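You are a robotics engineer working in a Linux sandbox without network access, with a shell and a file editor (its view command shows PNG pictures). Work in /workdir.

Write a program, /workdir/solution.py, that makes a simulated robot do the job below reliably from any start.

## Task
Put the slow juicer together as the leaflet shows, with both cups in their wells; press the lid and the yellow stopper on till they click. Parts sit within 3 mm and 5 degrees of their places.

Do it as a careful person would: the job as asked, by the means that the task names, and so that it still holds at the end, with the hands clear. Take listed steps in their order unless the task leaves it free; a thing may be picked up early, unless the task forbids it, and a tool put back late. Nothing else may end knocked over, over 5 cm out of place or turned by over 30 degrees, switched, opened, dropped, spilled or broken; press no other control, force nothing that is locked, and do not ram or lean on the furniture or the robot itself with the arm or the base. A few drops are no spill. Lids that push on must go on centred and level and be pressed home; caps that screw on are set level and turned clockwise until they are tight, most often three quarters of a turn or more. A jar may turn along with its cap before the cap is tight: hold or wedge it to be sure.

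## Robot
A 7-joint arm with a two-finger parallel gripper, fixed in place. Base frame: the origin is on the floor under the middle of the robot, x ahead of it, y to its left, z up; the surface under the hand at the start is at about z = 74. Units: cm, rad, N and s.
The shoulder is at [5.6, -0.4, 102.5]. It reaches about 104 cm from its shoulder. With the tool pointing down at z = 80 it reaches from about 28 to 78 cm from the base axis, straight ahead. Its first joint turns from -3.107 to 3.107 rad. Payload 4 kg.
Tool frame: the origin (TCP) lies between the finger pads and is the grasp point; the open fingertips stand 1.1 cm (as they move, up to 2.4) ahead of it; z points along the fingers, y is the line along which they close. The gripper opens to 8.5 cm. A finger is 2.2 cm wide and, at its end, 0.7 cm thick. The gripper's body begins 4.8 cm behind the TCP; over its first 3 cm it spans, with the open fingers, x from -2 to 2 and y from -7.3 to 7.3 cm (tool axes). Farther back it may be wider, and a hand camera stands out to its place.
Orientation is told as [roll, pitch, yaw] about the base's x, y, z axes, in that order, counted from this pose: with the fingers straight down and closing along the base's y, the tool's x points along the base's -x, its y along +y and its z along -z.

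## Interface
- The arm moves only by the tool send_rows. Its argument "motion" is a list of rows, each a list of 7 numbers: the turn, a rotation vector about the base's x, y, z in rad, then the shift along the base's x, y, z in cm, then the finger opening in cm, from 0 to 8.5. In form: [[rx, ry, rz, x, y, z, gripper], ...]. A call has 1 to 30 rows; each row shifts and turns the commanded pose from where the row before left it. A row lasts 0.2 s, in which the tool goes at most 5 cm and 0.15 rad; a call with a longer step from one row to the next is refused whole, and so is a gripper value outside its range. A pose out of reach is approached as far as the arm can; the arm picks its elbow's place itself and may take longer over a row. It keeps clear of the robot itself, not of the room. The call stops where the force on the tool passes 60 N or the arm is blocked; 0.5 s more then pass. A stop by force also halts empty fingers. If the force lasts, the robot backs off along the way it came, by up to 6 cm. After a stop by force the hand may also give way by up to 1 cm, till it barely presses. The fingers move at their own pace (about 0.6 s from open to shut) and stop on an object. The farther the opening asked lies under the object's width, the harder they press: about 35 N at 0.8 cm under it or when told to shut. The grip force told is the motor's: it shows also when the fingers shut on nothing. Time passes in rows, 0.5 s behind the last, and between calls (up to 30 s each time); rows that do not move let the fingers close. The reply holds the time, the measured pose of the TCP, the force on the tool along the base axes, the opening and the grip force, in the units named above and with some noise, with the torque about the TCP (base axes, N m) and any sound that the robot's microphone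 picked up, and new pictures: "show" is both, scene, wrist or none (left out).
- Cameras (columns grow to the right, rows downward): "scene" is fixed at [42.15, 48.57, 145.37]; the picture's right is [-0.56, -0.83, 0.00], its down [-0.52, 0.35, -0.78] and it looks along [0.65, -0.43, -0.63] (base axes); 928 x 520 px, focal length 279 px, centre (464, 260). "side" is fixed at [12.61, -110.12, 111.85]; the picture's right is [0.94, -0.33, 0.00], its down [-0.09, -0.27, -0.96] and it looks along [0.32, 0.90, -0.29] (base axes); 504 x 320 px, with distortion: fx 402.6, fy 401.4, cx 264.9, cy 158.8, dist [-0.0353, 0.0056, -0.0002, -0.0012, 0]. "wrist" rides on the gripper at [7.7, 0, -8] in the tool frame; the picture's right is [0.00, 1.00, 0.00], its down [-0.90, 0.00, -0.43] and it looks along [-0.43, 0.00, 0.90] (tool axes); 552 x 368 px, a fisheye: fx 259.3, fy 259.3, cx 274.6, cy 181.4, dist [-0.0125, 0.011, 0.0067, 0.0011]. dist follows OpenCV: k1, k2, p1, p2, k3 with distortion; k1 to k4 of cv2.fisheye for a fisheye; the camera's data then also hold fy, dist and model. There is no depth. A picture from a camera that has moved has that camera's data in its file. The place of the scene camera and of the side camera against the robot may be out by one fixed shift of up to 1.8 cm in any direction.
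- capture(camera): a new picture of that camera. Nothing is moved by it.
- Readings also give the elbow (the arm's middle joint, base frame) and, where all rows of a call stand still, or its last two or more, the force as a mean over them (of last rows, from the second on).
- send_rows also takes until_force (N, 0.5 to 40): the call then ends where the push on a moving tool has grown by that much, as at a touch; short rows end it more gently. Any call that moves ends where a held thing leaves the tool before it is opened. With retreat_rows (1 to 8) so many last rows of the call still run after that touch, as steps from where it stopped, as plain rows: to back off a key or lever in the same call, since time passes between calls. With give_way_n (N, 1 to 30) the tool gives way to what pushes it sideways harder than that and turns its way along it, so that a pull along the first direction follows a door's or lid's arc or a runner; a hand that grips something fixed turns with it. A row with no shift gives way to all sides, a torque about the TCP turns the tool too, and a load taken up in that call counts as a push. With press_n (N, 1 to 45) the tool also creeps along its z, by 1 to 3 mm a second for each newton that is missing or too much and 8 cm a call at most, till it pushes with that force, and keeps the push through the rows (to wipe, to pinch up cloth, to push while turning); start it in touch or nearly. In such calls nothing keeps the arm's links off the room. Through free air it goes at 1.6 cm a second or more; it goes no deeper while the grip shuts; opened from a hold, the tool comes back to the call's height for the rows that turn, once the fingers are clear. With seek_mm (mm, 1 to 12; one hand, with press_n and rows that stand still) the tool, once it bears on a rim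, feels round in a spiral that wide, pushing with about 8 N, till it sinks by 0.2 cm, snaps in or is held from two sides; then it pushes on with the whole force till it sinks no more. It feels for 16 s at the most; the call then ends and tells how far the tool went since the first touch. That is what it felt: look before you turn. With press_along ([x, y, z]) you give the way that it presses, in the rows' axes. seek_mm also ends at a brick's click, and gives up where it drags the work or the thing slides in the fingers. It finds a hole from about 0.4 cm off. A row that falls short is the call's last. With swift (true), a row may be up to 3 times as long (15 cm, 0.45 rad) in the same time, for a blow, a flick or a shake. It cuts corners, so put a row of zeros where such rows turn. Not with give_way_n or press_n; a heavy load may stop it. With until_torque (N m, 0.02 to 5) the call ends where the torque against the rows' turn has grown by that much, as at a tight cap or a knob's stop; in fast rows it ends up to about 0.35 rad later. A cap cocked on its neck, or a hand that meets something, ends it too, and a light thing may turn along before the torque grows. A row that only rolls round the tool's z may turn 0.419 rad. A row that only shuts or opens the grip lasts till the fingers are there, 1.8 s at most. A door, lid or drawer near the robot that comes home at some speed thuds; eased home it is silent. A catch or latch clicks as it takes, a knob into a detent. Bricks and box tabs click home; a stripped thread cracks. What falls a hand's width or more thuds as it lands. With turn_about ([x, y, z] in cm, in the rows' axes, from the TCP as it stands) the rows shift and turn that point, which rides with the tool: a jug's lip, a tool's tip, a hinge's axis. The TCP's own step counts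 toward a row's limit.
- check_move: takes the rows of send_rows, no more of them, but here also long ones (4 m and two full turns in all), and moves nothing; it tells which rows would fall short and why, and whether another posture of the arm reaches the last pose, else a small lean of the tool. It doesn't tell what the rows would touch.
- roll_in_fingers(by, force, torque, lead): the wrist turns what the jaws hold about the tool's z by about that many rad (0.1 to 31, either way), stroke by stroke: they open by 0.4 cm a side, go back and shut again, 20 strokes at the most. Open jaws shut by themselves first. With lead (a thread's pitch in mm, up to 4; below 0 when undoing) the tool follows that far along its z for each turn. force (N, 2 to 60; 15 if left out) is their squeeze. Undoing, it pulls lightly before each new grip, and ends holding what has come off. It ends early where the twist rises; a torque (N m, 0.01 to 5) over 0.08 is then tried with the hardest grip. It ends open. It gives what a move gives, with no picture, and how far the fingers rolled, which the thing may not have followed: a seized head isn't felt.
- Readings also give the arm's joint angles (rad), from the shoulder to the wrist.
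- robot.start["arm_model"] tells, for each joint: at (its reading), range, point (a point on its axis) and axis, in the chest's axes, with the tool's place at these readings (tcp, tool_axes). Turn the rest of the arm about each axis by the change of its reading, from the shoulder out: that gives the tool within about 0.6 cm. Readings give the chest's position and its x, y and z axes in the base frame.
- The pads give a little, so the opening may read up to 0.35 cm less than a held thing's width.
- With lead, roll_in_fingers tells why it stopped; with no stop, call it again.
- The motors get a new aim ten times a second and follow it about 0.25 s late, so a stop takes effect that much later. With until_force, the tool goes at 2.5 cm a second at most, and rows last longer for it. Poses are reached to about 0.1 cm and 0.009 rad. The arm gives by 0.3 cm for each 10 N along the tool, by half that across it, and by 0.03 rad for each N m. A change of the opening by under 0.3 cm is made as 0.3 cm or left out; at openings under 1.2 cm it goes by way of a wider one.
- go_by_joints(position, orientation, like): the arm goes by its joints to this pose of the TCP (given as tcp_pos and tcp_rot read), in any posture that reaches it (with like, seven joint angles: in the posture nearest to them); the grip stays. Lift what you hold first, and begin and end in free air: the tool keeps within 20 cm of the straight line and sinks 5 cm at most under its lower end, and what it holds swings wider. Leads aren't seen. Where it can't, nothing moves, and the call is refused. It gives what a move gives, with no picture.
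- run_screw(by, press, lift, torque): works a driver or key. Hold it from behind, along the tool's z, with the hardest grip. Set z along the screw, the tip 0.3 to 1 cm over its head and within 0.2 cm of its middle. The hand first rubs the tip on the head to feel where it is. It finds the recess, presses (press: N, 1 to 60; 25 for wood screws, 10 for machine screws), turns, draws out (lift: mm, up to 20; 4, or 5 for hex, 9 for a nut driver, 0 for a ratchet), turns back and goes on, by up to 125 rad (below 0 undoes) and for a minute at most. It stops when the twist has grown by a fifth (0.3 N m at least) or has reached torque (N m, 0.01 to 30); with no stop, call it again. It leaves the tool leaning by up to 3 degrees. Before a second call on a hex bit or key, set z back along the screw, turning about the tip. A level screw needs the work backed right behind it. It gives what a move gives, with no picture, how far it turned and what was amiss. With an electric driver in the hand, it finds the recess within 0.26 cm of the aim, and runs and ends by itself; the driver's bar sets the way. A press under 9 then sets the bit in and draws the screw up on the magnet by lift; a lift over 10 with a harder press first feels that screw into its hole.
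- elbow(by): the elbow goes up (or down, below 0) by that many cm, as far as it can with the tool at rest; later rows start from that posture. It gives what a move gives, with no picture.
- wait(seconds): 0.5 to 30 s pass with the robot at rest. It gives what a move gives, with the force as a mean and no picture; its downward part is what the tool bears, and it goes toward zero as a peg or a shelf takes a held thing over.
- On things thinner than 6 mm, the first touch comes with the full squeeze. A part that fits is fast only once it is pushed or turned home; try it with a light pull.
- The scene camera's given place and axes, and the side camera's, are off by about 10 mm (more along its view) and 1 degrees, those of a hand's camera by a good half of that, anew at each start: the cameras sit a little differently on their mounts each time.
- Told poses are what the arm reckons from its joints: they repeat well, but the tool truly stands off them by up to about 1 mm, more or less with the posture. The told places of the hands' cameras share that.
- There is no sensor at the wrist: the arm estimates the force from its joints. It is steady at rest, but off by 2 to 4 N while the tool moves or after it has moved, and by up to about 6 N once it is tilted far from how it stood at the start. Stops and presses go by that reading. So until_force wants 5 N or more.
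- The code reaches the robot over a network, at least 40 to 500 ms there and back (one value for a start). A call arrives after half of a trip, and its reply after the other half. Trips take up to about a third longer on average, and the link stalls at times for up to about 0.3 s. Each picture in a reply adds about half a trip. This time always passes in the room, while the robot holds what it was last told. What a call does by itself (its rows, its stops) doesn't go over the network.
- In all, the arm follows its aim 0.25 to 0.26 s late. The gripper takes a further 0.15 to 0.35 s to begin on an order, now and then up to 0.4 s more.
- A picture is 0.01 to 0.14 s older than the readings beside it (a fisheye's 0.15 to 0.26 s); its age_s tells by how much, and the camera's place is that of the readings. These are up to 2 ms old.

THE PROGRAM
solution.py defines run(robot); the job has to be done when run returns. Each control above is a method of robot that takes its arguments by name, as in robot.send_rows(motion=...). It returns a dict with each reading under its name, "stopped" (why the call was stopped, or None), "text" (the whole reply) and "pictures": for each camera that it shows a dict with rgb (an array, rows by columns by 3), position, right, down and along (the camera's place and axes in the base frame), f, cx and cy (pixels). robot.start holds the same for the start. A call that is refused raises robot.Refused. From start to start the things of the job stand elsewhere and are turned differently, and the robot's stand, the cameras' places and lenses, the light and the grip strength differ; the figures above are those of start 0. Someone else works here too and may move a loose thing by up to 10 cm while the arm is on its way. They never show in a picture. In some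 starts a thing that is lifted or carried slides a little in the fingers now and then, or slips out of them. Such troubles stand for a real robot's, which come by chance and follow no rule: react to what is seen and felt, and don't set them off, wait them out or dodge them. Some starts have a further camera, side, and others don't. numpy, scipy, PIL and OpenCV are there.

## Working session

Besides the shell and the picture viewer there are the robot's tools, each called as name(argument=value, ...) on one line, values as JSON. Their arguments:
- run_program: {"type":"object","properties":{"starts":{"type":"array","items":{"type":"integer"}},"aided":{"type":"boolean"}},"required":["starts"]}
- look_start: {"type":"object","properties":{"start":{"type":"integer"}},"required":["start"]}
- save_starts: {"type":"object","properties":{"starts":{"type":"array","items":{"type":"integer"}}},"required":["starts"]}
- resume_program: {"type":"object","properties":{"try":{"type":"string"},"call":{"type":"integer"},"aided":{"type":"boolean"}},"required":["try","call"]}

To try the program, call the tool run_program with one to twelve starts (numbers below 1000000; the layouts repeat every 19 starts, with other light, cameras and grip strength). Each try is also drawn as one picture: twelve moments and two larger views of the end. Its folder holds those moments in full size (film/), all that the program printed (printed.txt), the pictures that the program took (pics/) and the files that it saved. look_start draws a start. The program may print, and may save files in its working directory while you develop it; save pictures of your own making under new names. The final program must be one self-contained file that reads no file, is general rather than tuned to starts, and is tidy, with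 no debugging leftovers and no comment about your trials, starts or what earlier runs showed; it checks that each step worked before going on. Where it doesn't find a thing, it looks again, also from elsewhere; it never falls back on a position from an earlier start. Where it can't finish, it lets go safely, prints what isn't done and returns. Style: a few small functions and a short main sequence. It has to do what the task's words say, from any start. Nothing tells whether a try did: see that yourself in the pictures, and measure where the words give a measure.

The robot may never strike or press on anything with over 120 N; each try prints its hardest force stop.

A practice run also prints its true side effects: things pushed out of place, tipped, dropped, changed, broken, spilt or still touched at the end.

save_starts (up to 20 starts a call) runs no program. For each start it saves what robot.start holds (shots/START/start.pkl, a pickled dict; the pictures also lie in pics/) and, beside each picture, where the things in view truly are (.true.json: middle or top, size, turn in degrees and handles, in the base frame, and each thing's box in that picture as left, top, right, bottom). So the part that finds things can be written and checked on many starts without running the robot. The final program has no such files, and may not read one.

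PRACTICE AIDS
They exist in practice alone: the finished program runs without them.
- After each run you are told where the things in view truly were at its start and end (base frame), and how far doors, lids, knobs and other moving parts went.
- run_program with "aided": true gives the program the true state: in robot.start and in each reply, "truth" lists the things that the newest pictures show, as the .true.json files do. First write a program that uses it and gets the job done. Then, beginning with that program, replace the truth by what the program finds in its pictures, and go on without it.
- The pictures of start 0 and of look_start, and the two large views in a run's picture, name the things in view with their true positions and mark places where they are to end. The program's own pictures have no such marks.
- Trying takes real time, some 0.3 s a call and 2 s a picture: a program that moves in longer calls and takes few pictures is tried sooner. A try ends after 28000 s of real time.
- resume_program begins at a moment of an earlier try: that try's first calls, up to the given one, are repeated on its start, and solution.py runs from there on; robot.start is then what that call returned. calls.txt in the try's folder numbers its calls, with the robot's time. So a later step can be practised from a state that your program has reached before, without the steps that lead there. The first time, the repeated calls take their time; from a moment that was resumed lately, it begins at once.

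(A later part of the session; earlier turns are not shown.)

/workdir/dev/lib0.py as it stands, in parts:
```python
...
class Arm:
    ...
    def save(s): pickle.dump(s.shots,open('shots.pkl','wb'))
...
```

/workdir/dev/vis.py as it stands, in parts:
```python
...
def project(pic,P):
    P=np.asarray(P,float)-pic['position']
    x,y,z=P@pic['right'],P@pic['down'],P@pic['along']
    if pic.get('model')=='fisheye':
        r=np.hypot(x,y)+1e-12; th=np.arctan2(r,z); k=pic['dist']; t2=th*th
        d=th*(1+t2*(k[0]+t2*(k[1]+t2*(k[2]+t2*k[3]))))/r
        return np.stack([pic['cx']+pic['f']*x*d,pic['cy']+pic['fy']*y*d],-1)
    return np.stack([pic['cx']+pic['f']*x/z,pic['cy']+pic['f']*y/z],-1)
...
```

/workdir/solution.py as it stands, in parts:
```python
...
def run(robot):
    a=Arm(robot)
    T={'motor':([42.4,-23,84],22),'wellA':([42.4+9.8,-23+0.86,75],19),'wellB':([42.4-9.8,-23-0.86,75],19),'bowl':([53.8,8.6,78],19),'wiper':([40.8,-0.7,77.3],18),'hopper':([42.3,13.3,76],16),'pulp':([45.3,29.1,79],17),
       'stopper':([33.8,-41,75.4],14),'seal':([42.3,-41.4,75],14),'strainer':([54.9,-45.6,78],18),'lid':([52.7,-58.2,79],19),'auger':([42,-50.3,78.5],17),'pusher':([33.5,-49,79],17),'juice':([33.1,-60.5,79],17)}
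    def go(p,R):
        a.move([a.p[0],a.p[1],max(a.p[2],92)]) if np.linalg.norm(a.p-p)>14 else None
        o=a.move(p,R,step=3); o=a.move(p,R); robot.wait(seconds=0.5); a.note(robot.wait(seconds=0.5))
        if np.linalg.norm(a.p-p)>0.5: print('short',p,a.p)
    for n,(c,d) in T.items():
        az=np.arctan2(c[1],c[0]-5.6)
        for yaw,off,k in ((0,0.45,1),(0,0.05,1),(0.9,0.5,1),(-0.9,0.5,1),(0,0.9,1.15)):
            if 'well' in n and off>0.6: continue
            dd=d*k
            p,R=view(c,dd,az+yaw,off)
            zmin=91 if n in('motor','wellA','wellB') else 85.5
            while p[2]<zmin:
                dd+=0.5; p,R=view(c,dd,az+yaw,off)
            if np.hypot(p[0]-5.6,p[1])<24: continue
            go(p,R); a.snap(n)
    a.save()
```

View /tmp/m0.png

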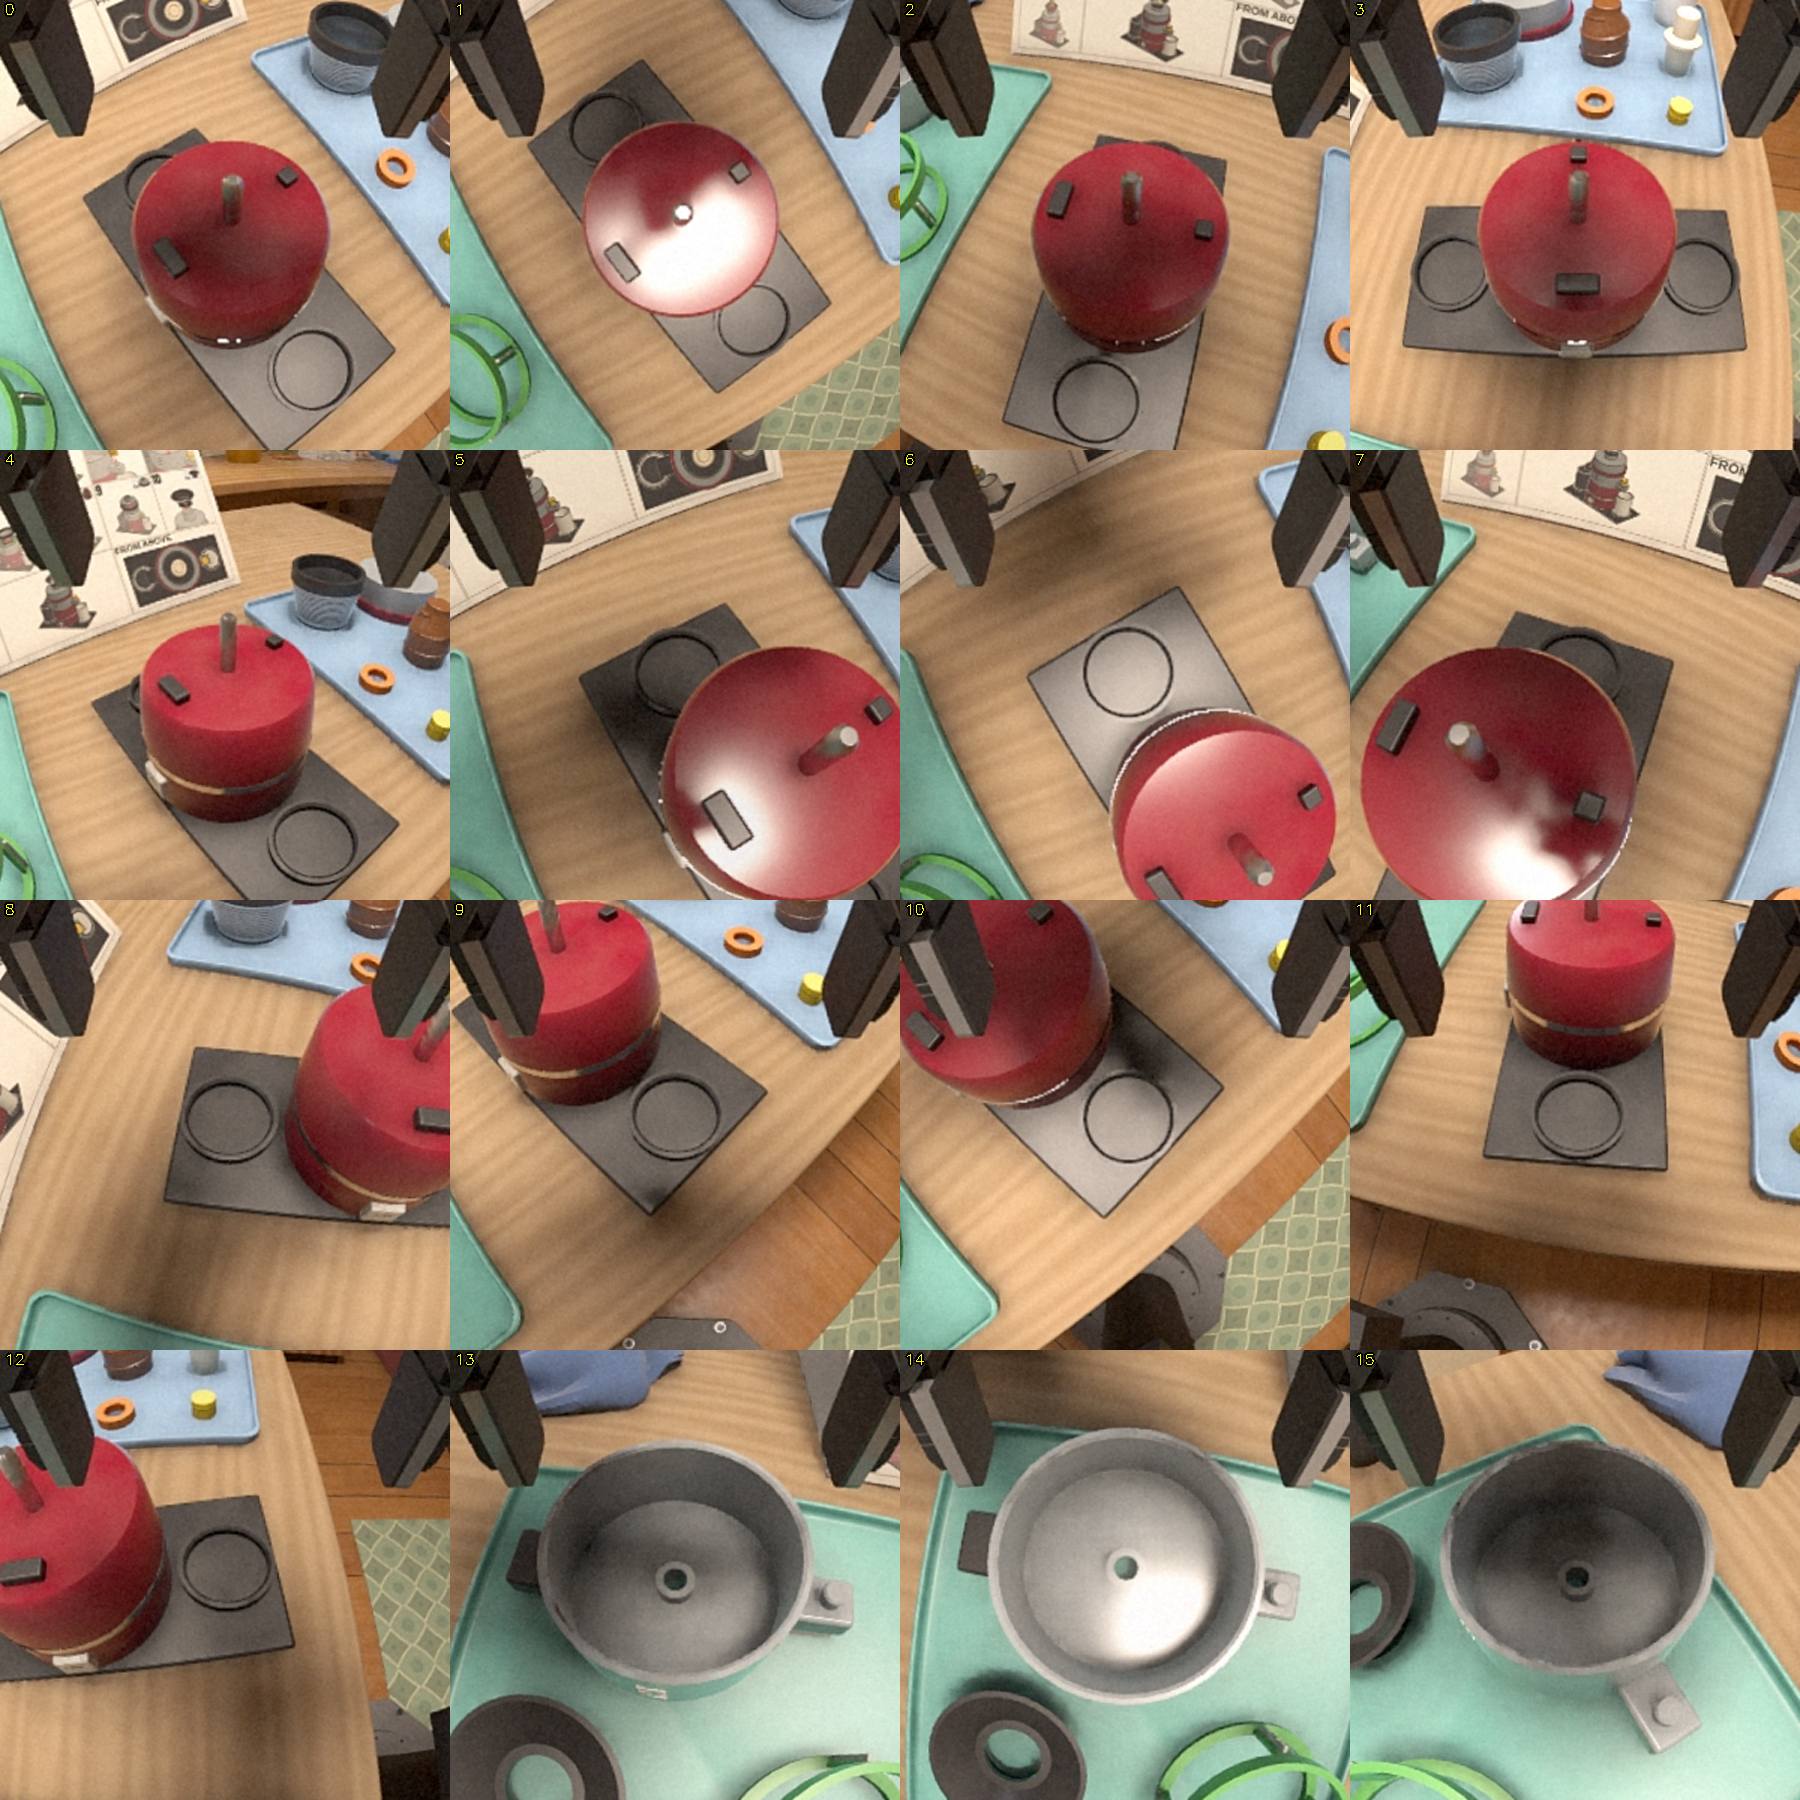

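View /tmp/m1.png

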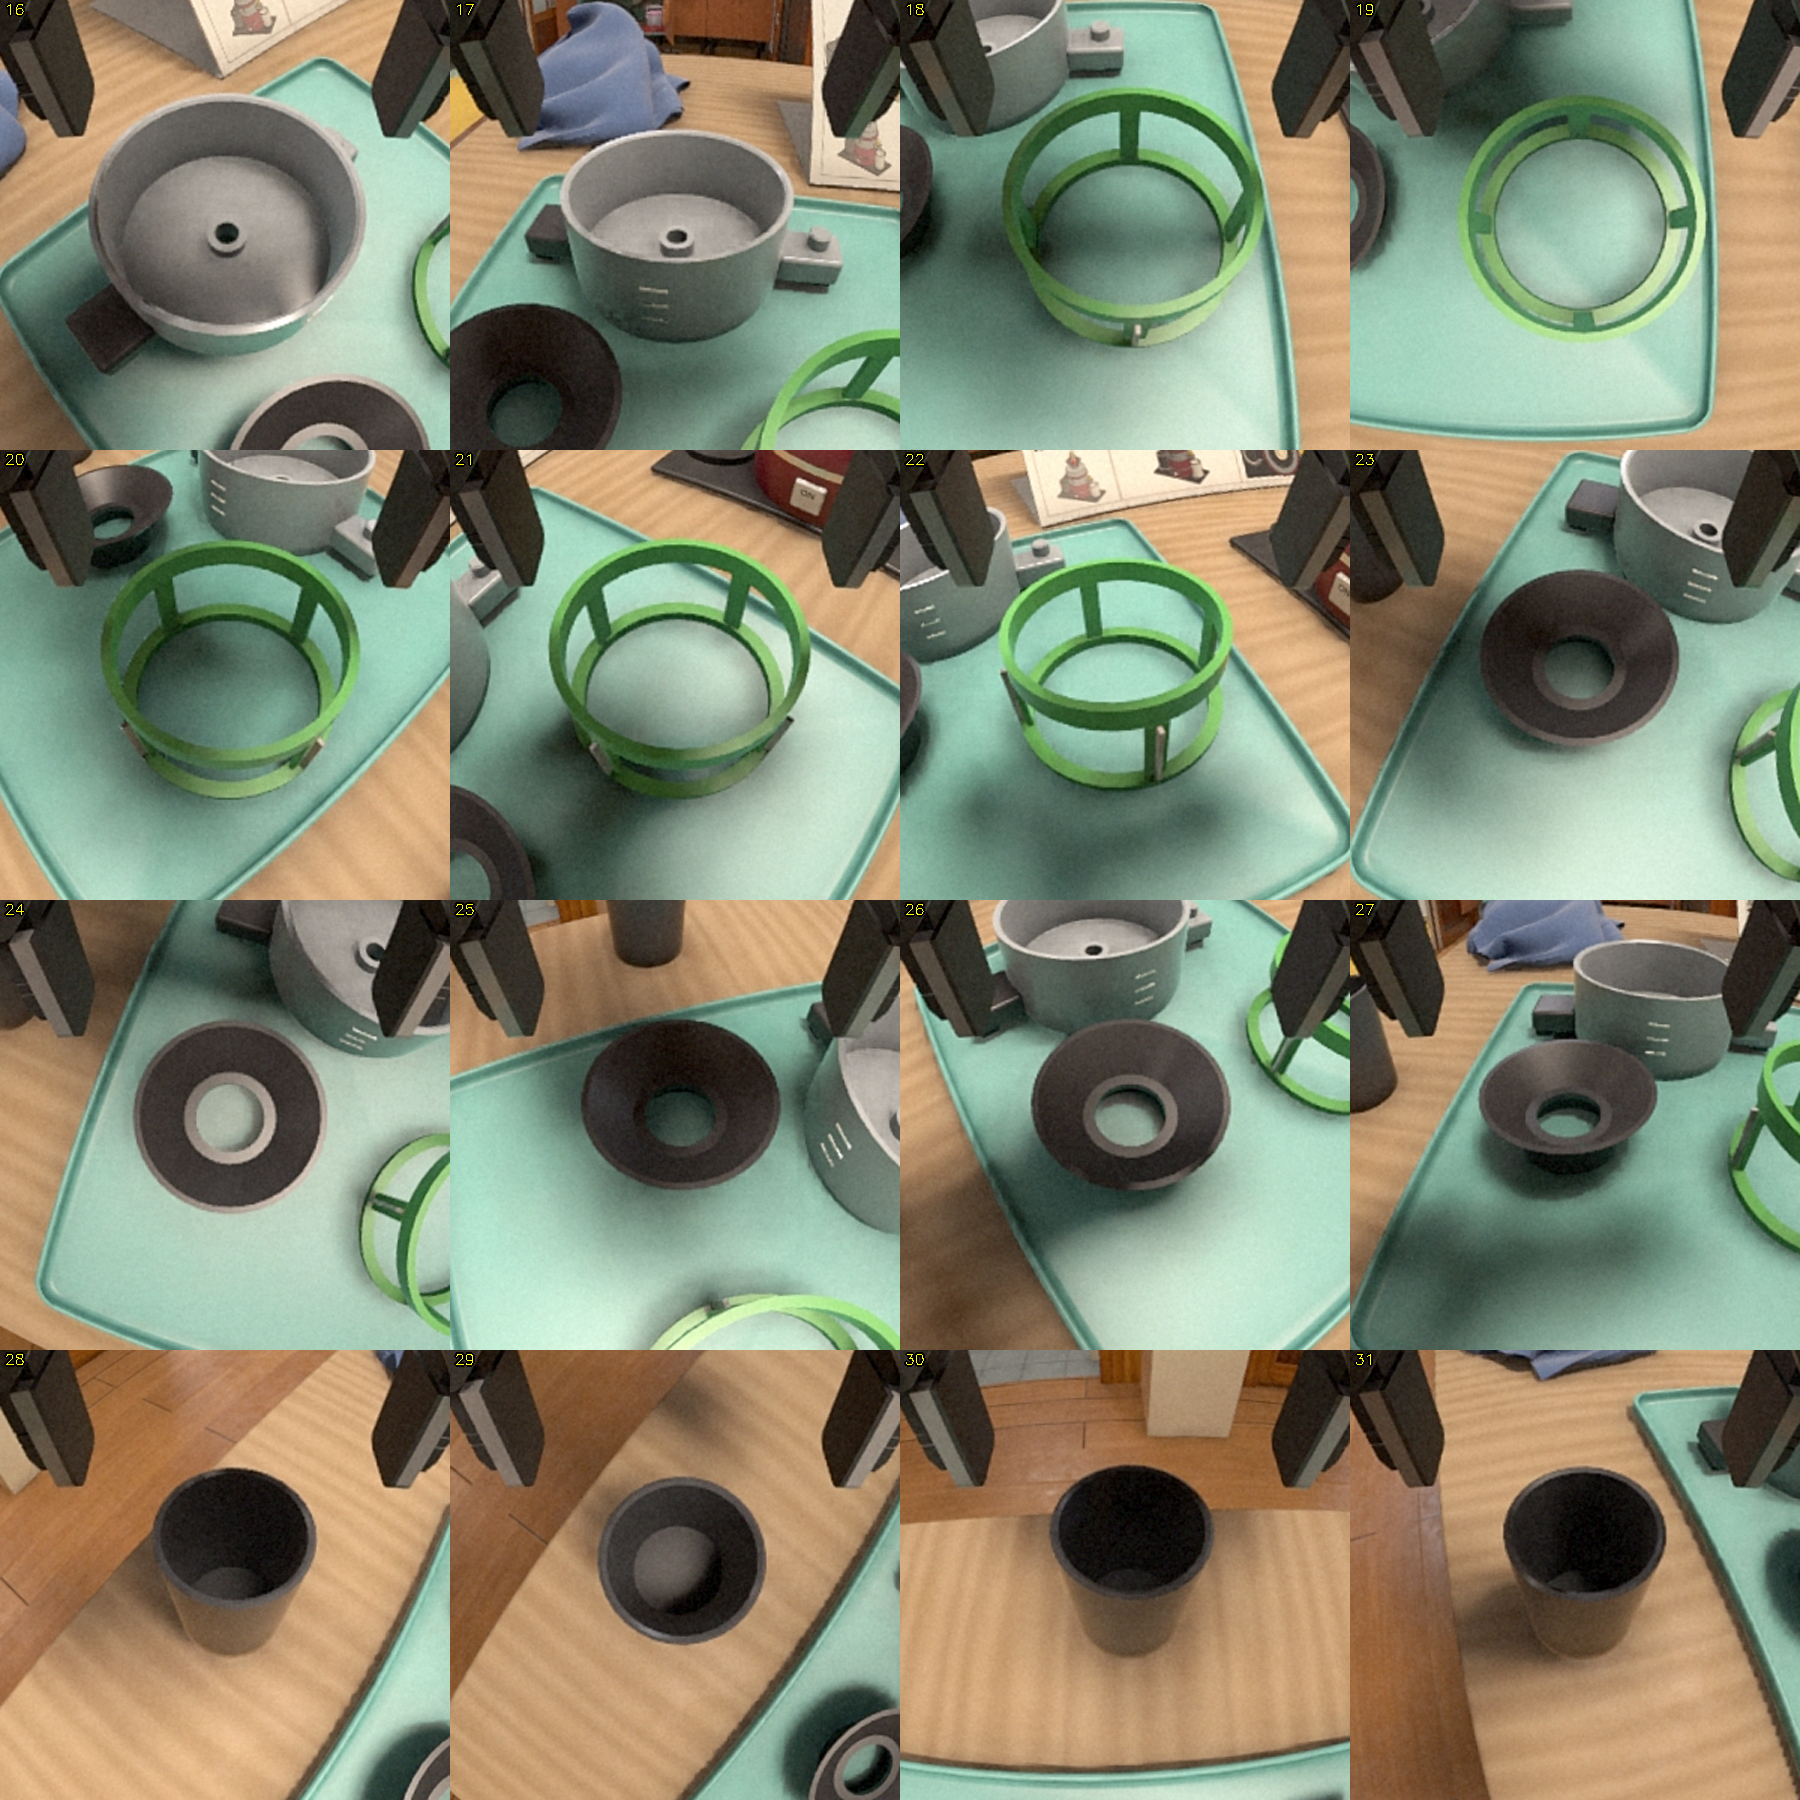

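View /tmp/m2.png

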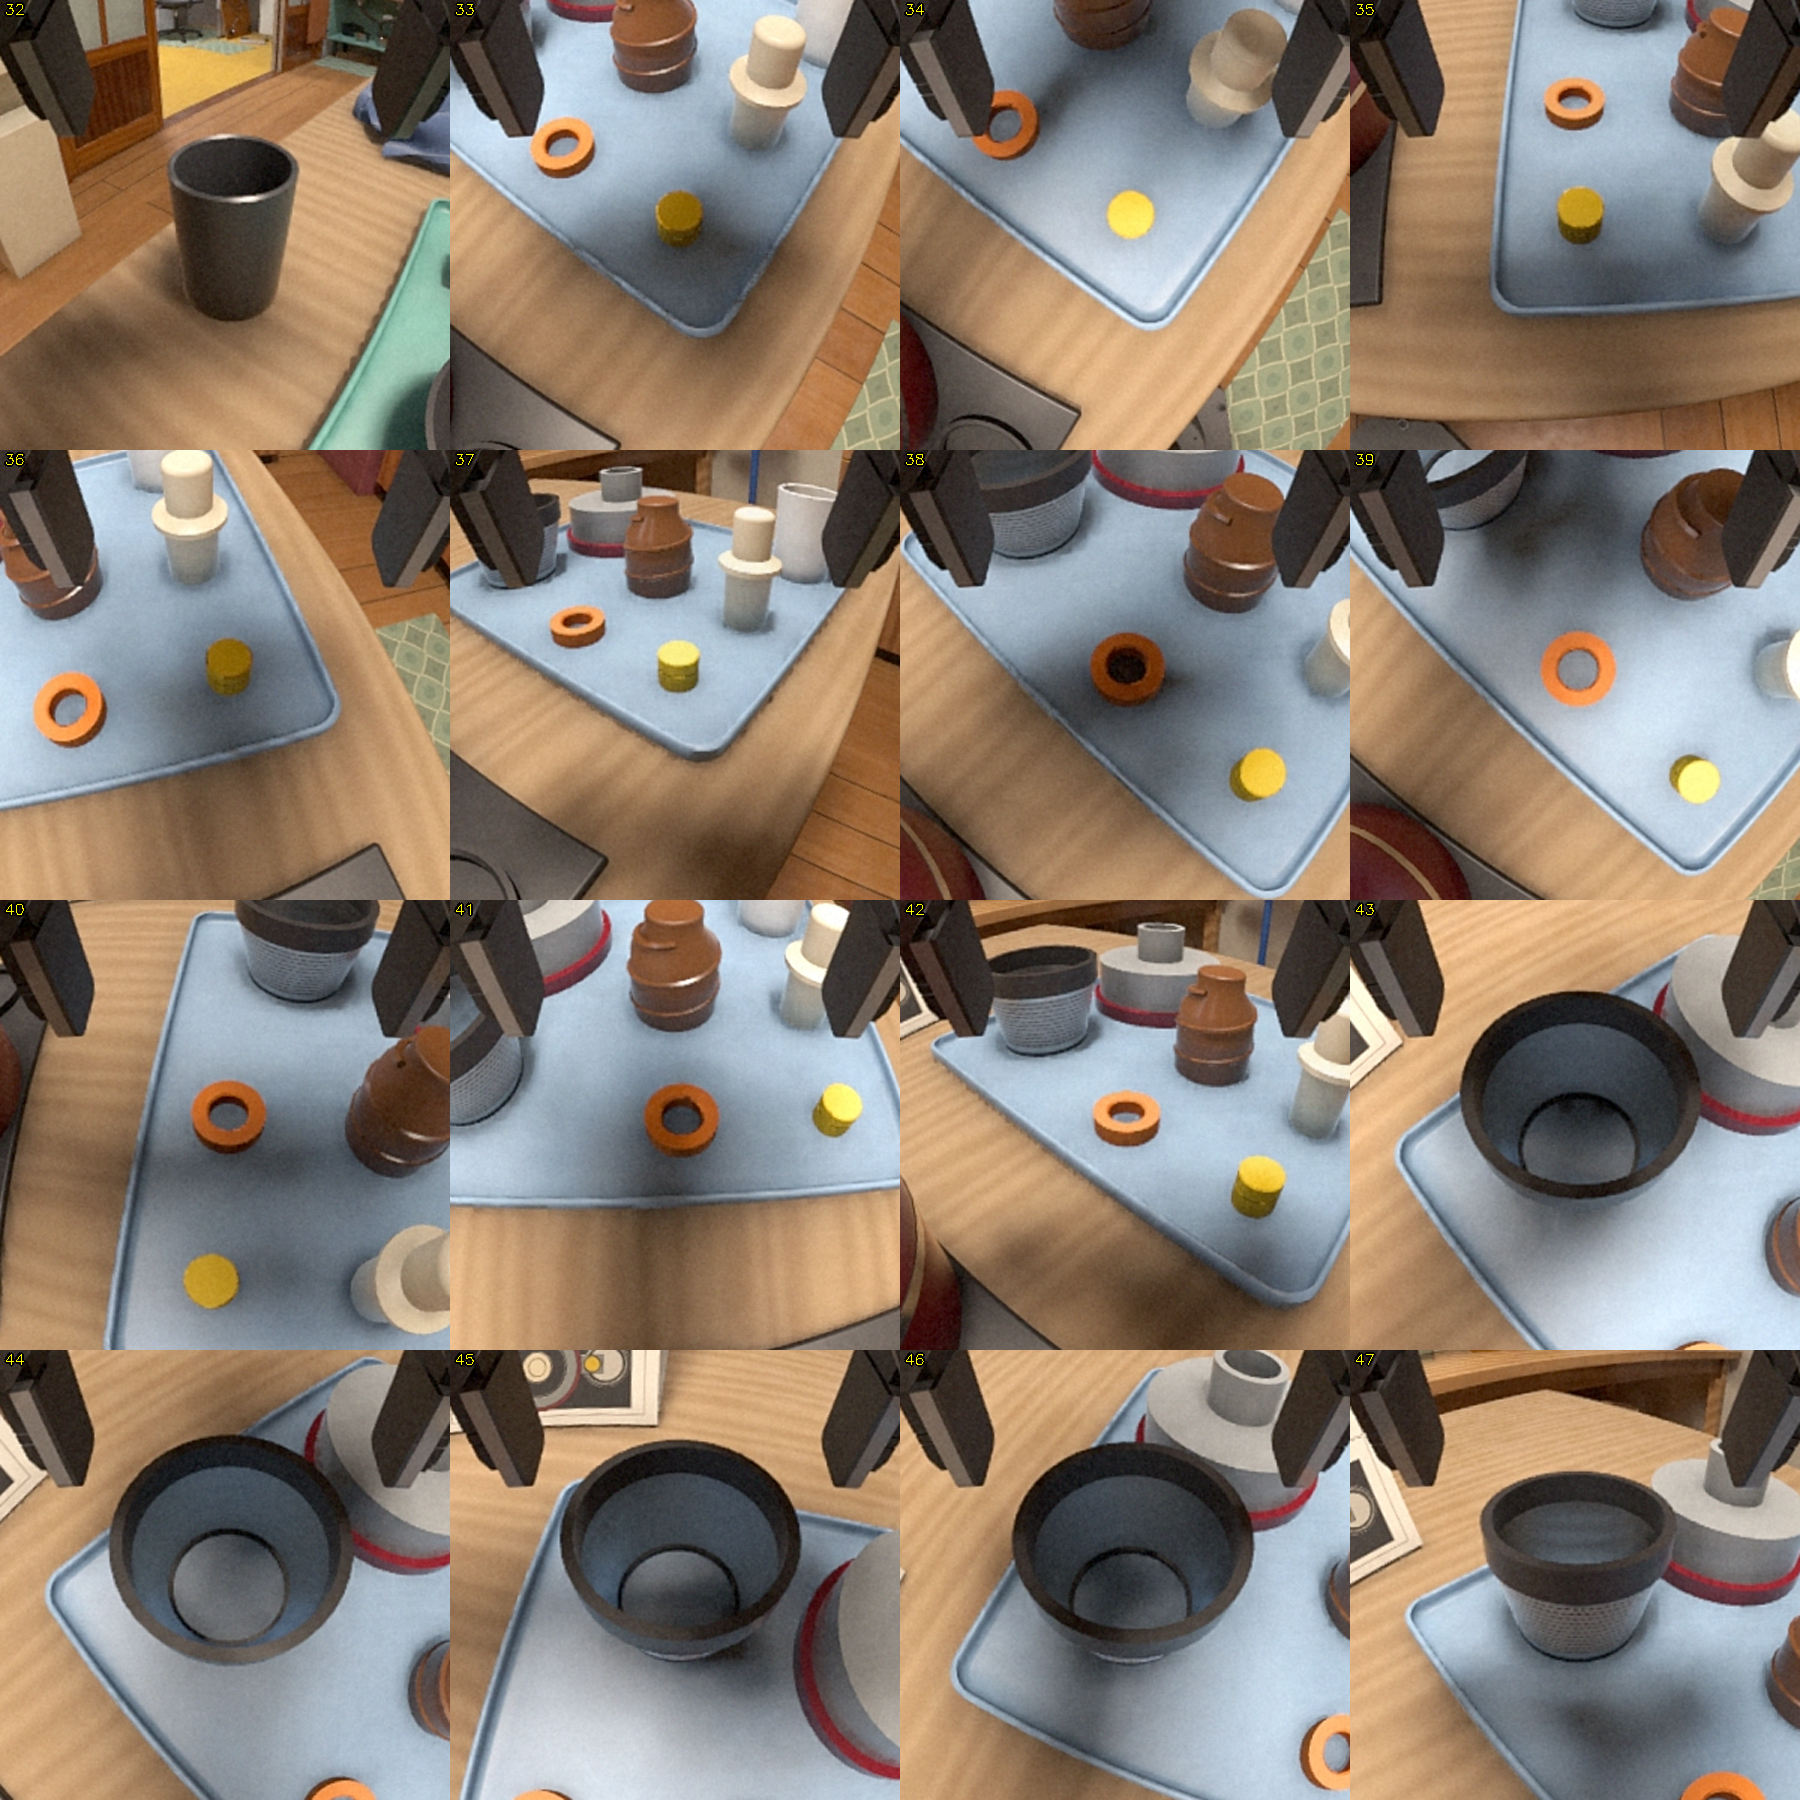

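View /tmp/m3.png

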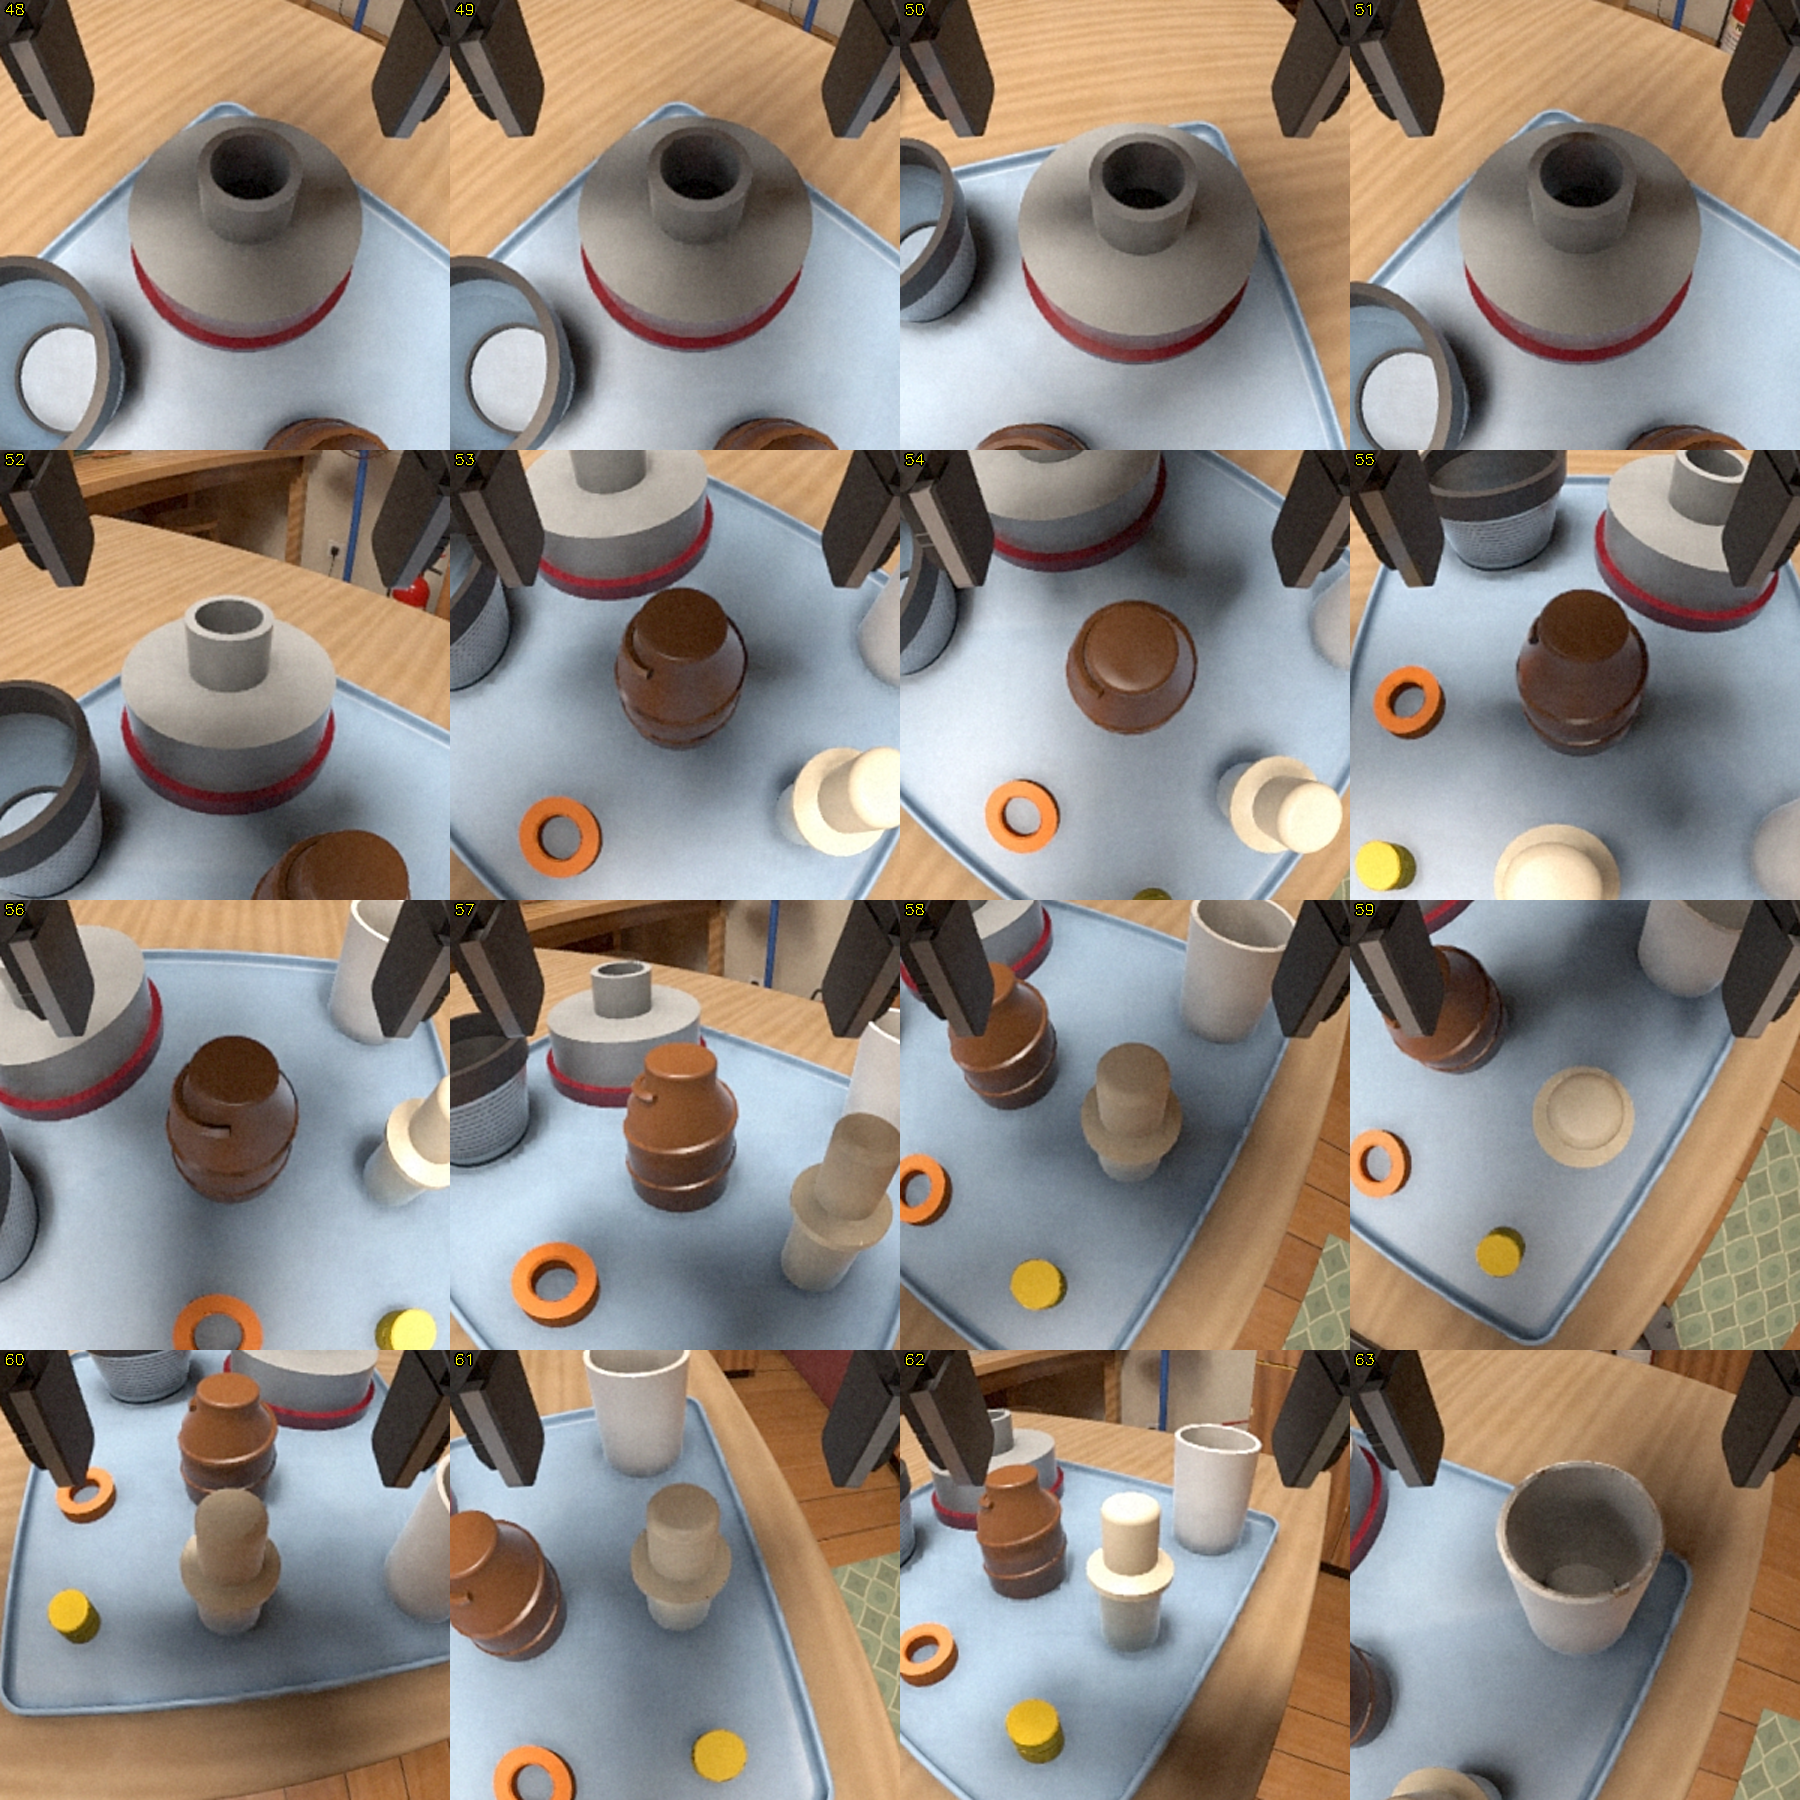

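```bash
cd /workdir; cat > dev/geo.py <<'E'
import numpy as np, cv2, pickle
from scipy.spatial.transform import Rotation as Rot
from scipy.optimize import least_squares
class V:
    def __init__(s,pic):
        s.pic=pic; s.A=np.array([pic['right'],pic['down'],pic['along']],float); s.c=np.array(pic['position'],float)
        im=np.sqrt(pic['rgb'].astype(np.float32)/255+0.02)
        im=cv2.GaussianBlur(im,(0,0),0.7)
        s.gx=cv2.Sobel(im,-1,1,0)/8; s.gy=cv2.Sobel(im,-1,0,1)/8
    def cam(s,P,cal): return Rot.from_rotvec(cal[:3]).apply(((P-s.c)@s.A.T).reshape(-1,3)-cal[3:6]).reshape(P.shape)
    def eye(s,cal): return s.c+cal[3:6]@s.A
    def px(s,P,cal):
        q=s.cam(P,cal); x,y,z=q[...,0],q[...,1],q[...,2]; pic=s.pic
        r=np.hypot(x,y)+1e-12; th=np.arctan2(r,z); k=pic['dist']; t2=th*th
        d=th*(1+t2*(k[0]+t2*(k[1]+t2*(k[2]+t2*k[3]))))/r*pic['f']*(1+(cal[6] if len(cal)>6 else 0))
        return np.stack([pic['cx']+x*d,pic['cy']+y*d],-1)
    def grad(s,u,n):
        sh=u.shape[:-1]; m=u.reshape(-1,sh[-1],2).astype(np.float32)
        gx=cv2.remap(s.gx,m,None,cv2.INTER_LINEAR).reshape(*sh,3); gy=cv2.remap(s.gy,m,None,cv2.INTER_LINEAR).reshape(*sh,3)
        return np.linalg.norm(gx*n[...,0:1]+gy*n[...,1:2],axis=-1), np.linalg.norm(gx*n[...,1:2]-gy*n[...,0:1],axis=-1)
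    def un(s,P,T,cal):
        u=s.px(P,cal); t=s.px(P+0.01*T,cal)-u; t/=np.linalg.norm(t,axis=-1,keepdims=True)
        return u,np.stack([t[...,1],-t[...,0]],-1)
    def edges(s,u,n,L):
        d=np.arange(-L-.25,L+.26,.25); g,_=s.grad(u[:,None]+d[None,:,None]*n[:,None],n[:,None])
        g=cv2.GaussianBlur(g,(7,1),1.2)
        k=g.argmax(1); ok=(k>0)&(k<len(d)-1); k=np.clip(k,1,len(d)-2); i=np.arange(len(u))
        a,b,c=g[i,k-1],g[i,k],g[i,k+1]; off=d[k]+.25*(a-c)/(2*(a-2*b+c)-1e-9)
        ok&=(b>0.012)&(u[:,1]<232)&(u[:,1]>3)
        return u+np.clip(off,-L,L)[:,None]*n,ok,b
def circle(c,r,z,n=60):
    a=np.arange(n)*2*np.pi/n
    return np.stack([c[0]+r*np.cos(a),c[1]+r*np.sin(a),z+0*a],-1),np.stack([-np.sin(a),np.cos(a),0*a],-1)
E
cat > dev/cal1.py <<'E'
import sys; sys.path.insert(0,'dev')
from geo import *; from vis import *
S=pickle.load(open('runs/004_start4/shots.pkl','rb')); VV=[V(s['pic']) for s in S]
O={'bowl':([53.8,8.6],[(5.9,80.4),(5.45,80.4)]),'hopper':([42.3,13.3],[(4.4,78.0)]),'pulp':([45.3,29.1],[(2.88,82),(2.6,82)]),'strainer':([54.9,-45.6],[(4.55,81.3)]),'seal':([42.3,-41.4],[(1.9,75.5),(1.1,75.5)]),'juice':([33.1,-60.5],[(2.88,82.4),(2.6,82.4)])}
cal=np.zeros(6); obs=[]
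for i,s in enumerate(S):
    if s['tag'] not in O: continue
    c,cs=O[s['tag']]; P,T=map(np.vstack,zip(*[circle(c,*k) for k in cs])); u,n=VV[i].un(P,T,cal)
    g=np.stack(np.meshgrid(np.arange(-14,14.1,.5),np.arange(-14,14.1,.5)),-1).reshape(-1,1,2)
    a,b=VV[i].grad(u+g,n[None]); sc=np.minimum(a-b,0.04).mean(1); d=g[sc.argmax(),0]
    print(i,s['tag'],d,sc.max().round(3)); obs.append((i,P,u+d))
f=lambda x:np.concatenate([(VV[i].px(P,x)-u).ravel() for i,P,u in obs])
cal=least_squares(f,cal,loss='soft_l1').x; print(cal)
names=list(O)
x0=np.r_[cal,0,[v for n in names for v in O[n][0]+[O[n][1][0][1]]+[k[0] for k in O[n][1]]]]
def unpack(x):
    j=7; M={}
    for n in names:
        m=len(O[n][1]); M[n]=tuple(map(np.vstack,zip(*[circle(x[j:j+2],x[j+3+k],x[j+2]) for k in range(m)]))); j+=3+m
    return M
x=x0
for L in (3,2,2,1.5,1.5):
    M=unpack(x); obs=[]
    for i,s in enumerate(S):
        if s['tag'] in O:
            u,n=VV[i].un(*M[s['tag']],x[:7]); e,ok,b=VV[i].edges(u,n,L); obs.append((i,ok,e[ok],n[ok]))
    def f(x):
        M=unpack(x); return np.concatenate([((VV[i].px(M[S[i]['tag']][0][ok],x[:7])-e)*n).sum(1) for i,ok,e,n in obs]+[[x[6]*1e5]])
    r=least_squares(f,x,loss='cauchy',f_scale=0.5); x=r.x; print(np.median(abs(r.fun)),len(r.fun),x[:7].round(4))
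j=7
for n in names:
    m=len(O[n][1]); print(n,x[j:j+3+m].round(3),(x-x0)[j:j+3].round(3)); j+=3+m
np.save('dev/cal4.npy',x[:6])
E
python3 dev/cal1.py
```

```text
13 bowl [3.5 7. ] 0.026
14 bowl [3.5 7. ] 0.025
15 bowl [2.5 6.5] 0.026
16 bowl [-1.  2.] 0.025
17 bowl [4.5 2. ] 0.03
23 hopper [-1.5  6.5] 0.032
24 hopper [1. 3.] 0.038
25 hopper [0. 5.] 0.034
26 hopper [-0.5  5. ] 0.032
27 hopper [-3.   3.5] 0.033
28 pulp [-7.5  7. ] 0.029
29 pulp [-6.5  1.5] 0.028
30 pulp [-1.   7.5] 0.028
31 pulp [-7.  5.] 0.028
32 pulp [-1.5  4. ] 0.038
38 seal [-0.5  1. ] 0.039
39 seal [-2.   1.5] 0.04
40 seal [-1.   1.5] 0.04
41 seal [-1.5  1. ] 0.04
42 seal [-0.5  1.5] 0.04
43 strainer [3. 7.] 0.027
44 strainer [2.5 7. ] 0.026
45 strainer [-7.5  3. ] 0.031
46 strainer [3.5 5.5] 0.027
47 strainer [3.5 5. ] 0.031
63 juice [-2.5  8.5] 0.025
64 juice [-2.   7.5] 0.026
65 juice [-4.5  5.5] 0.027
66 juice [-5.  8.] 0.025
67 juice [-3.  5.] 0.038
[ 0.02526439  0.01965342  0.00345776  0.43274745 -0.7041041   0.32285429]
0.31376833091354217 1635 [-3.000e-04  1.300e-02 -8.200e-03  3.977e-01 -2.147e-01  9.308e-01
  0.000e+00]
0.2288993149519651 1857 [-0.005   0.0126 -0.0096  0.3915 -0.1156  1.0938  0.    ]
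0.22902151003303786 1861 [-0.0052  0.0125 -0.0101  0.3909 -0.1102  1.0939  0.    ]
0.21822919526681328 1824 [-0.0047  0.0126 -0.0102  0.394  -0.1177  1.0975  0.    ]
0.2135189780057909 1826 [-0.0045  0.0126 -0.0101  0.3941 -0.1199  1.1068  0.    ]
bowl [53.783  8.609 80.229  5.611  5.225] [-0.017  0.009 -0.171]
hopper [42.307 13.324 77.948  4.328] [ 0.007  0.024 -0.052]
pulp [45.299 29.101 81.965  2.529  2.529] [-0.001  0.001 -0.035]
strainer [ 54.979 -45.567  81.225   4.463] [ 0.079  0.033 -0.075]
seal [ 42.315 -41.314  75.394   1.865   1.011] [ 0.015  0.086 -0.106]
juice [ 33.124 -60.494  82.357   2.69    2.536] [ 0.024  0.006 -0.043]
```

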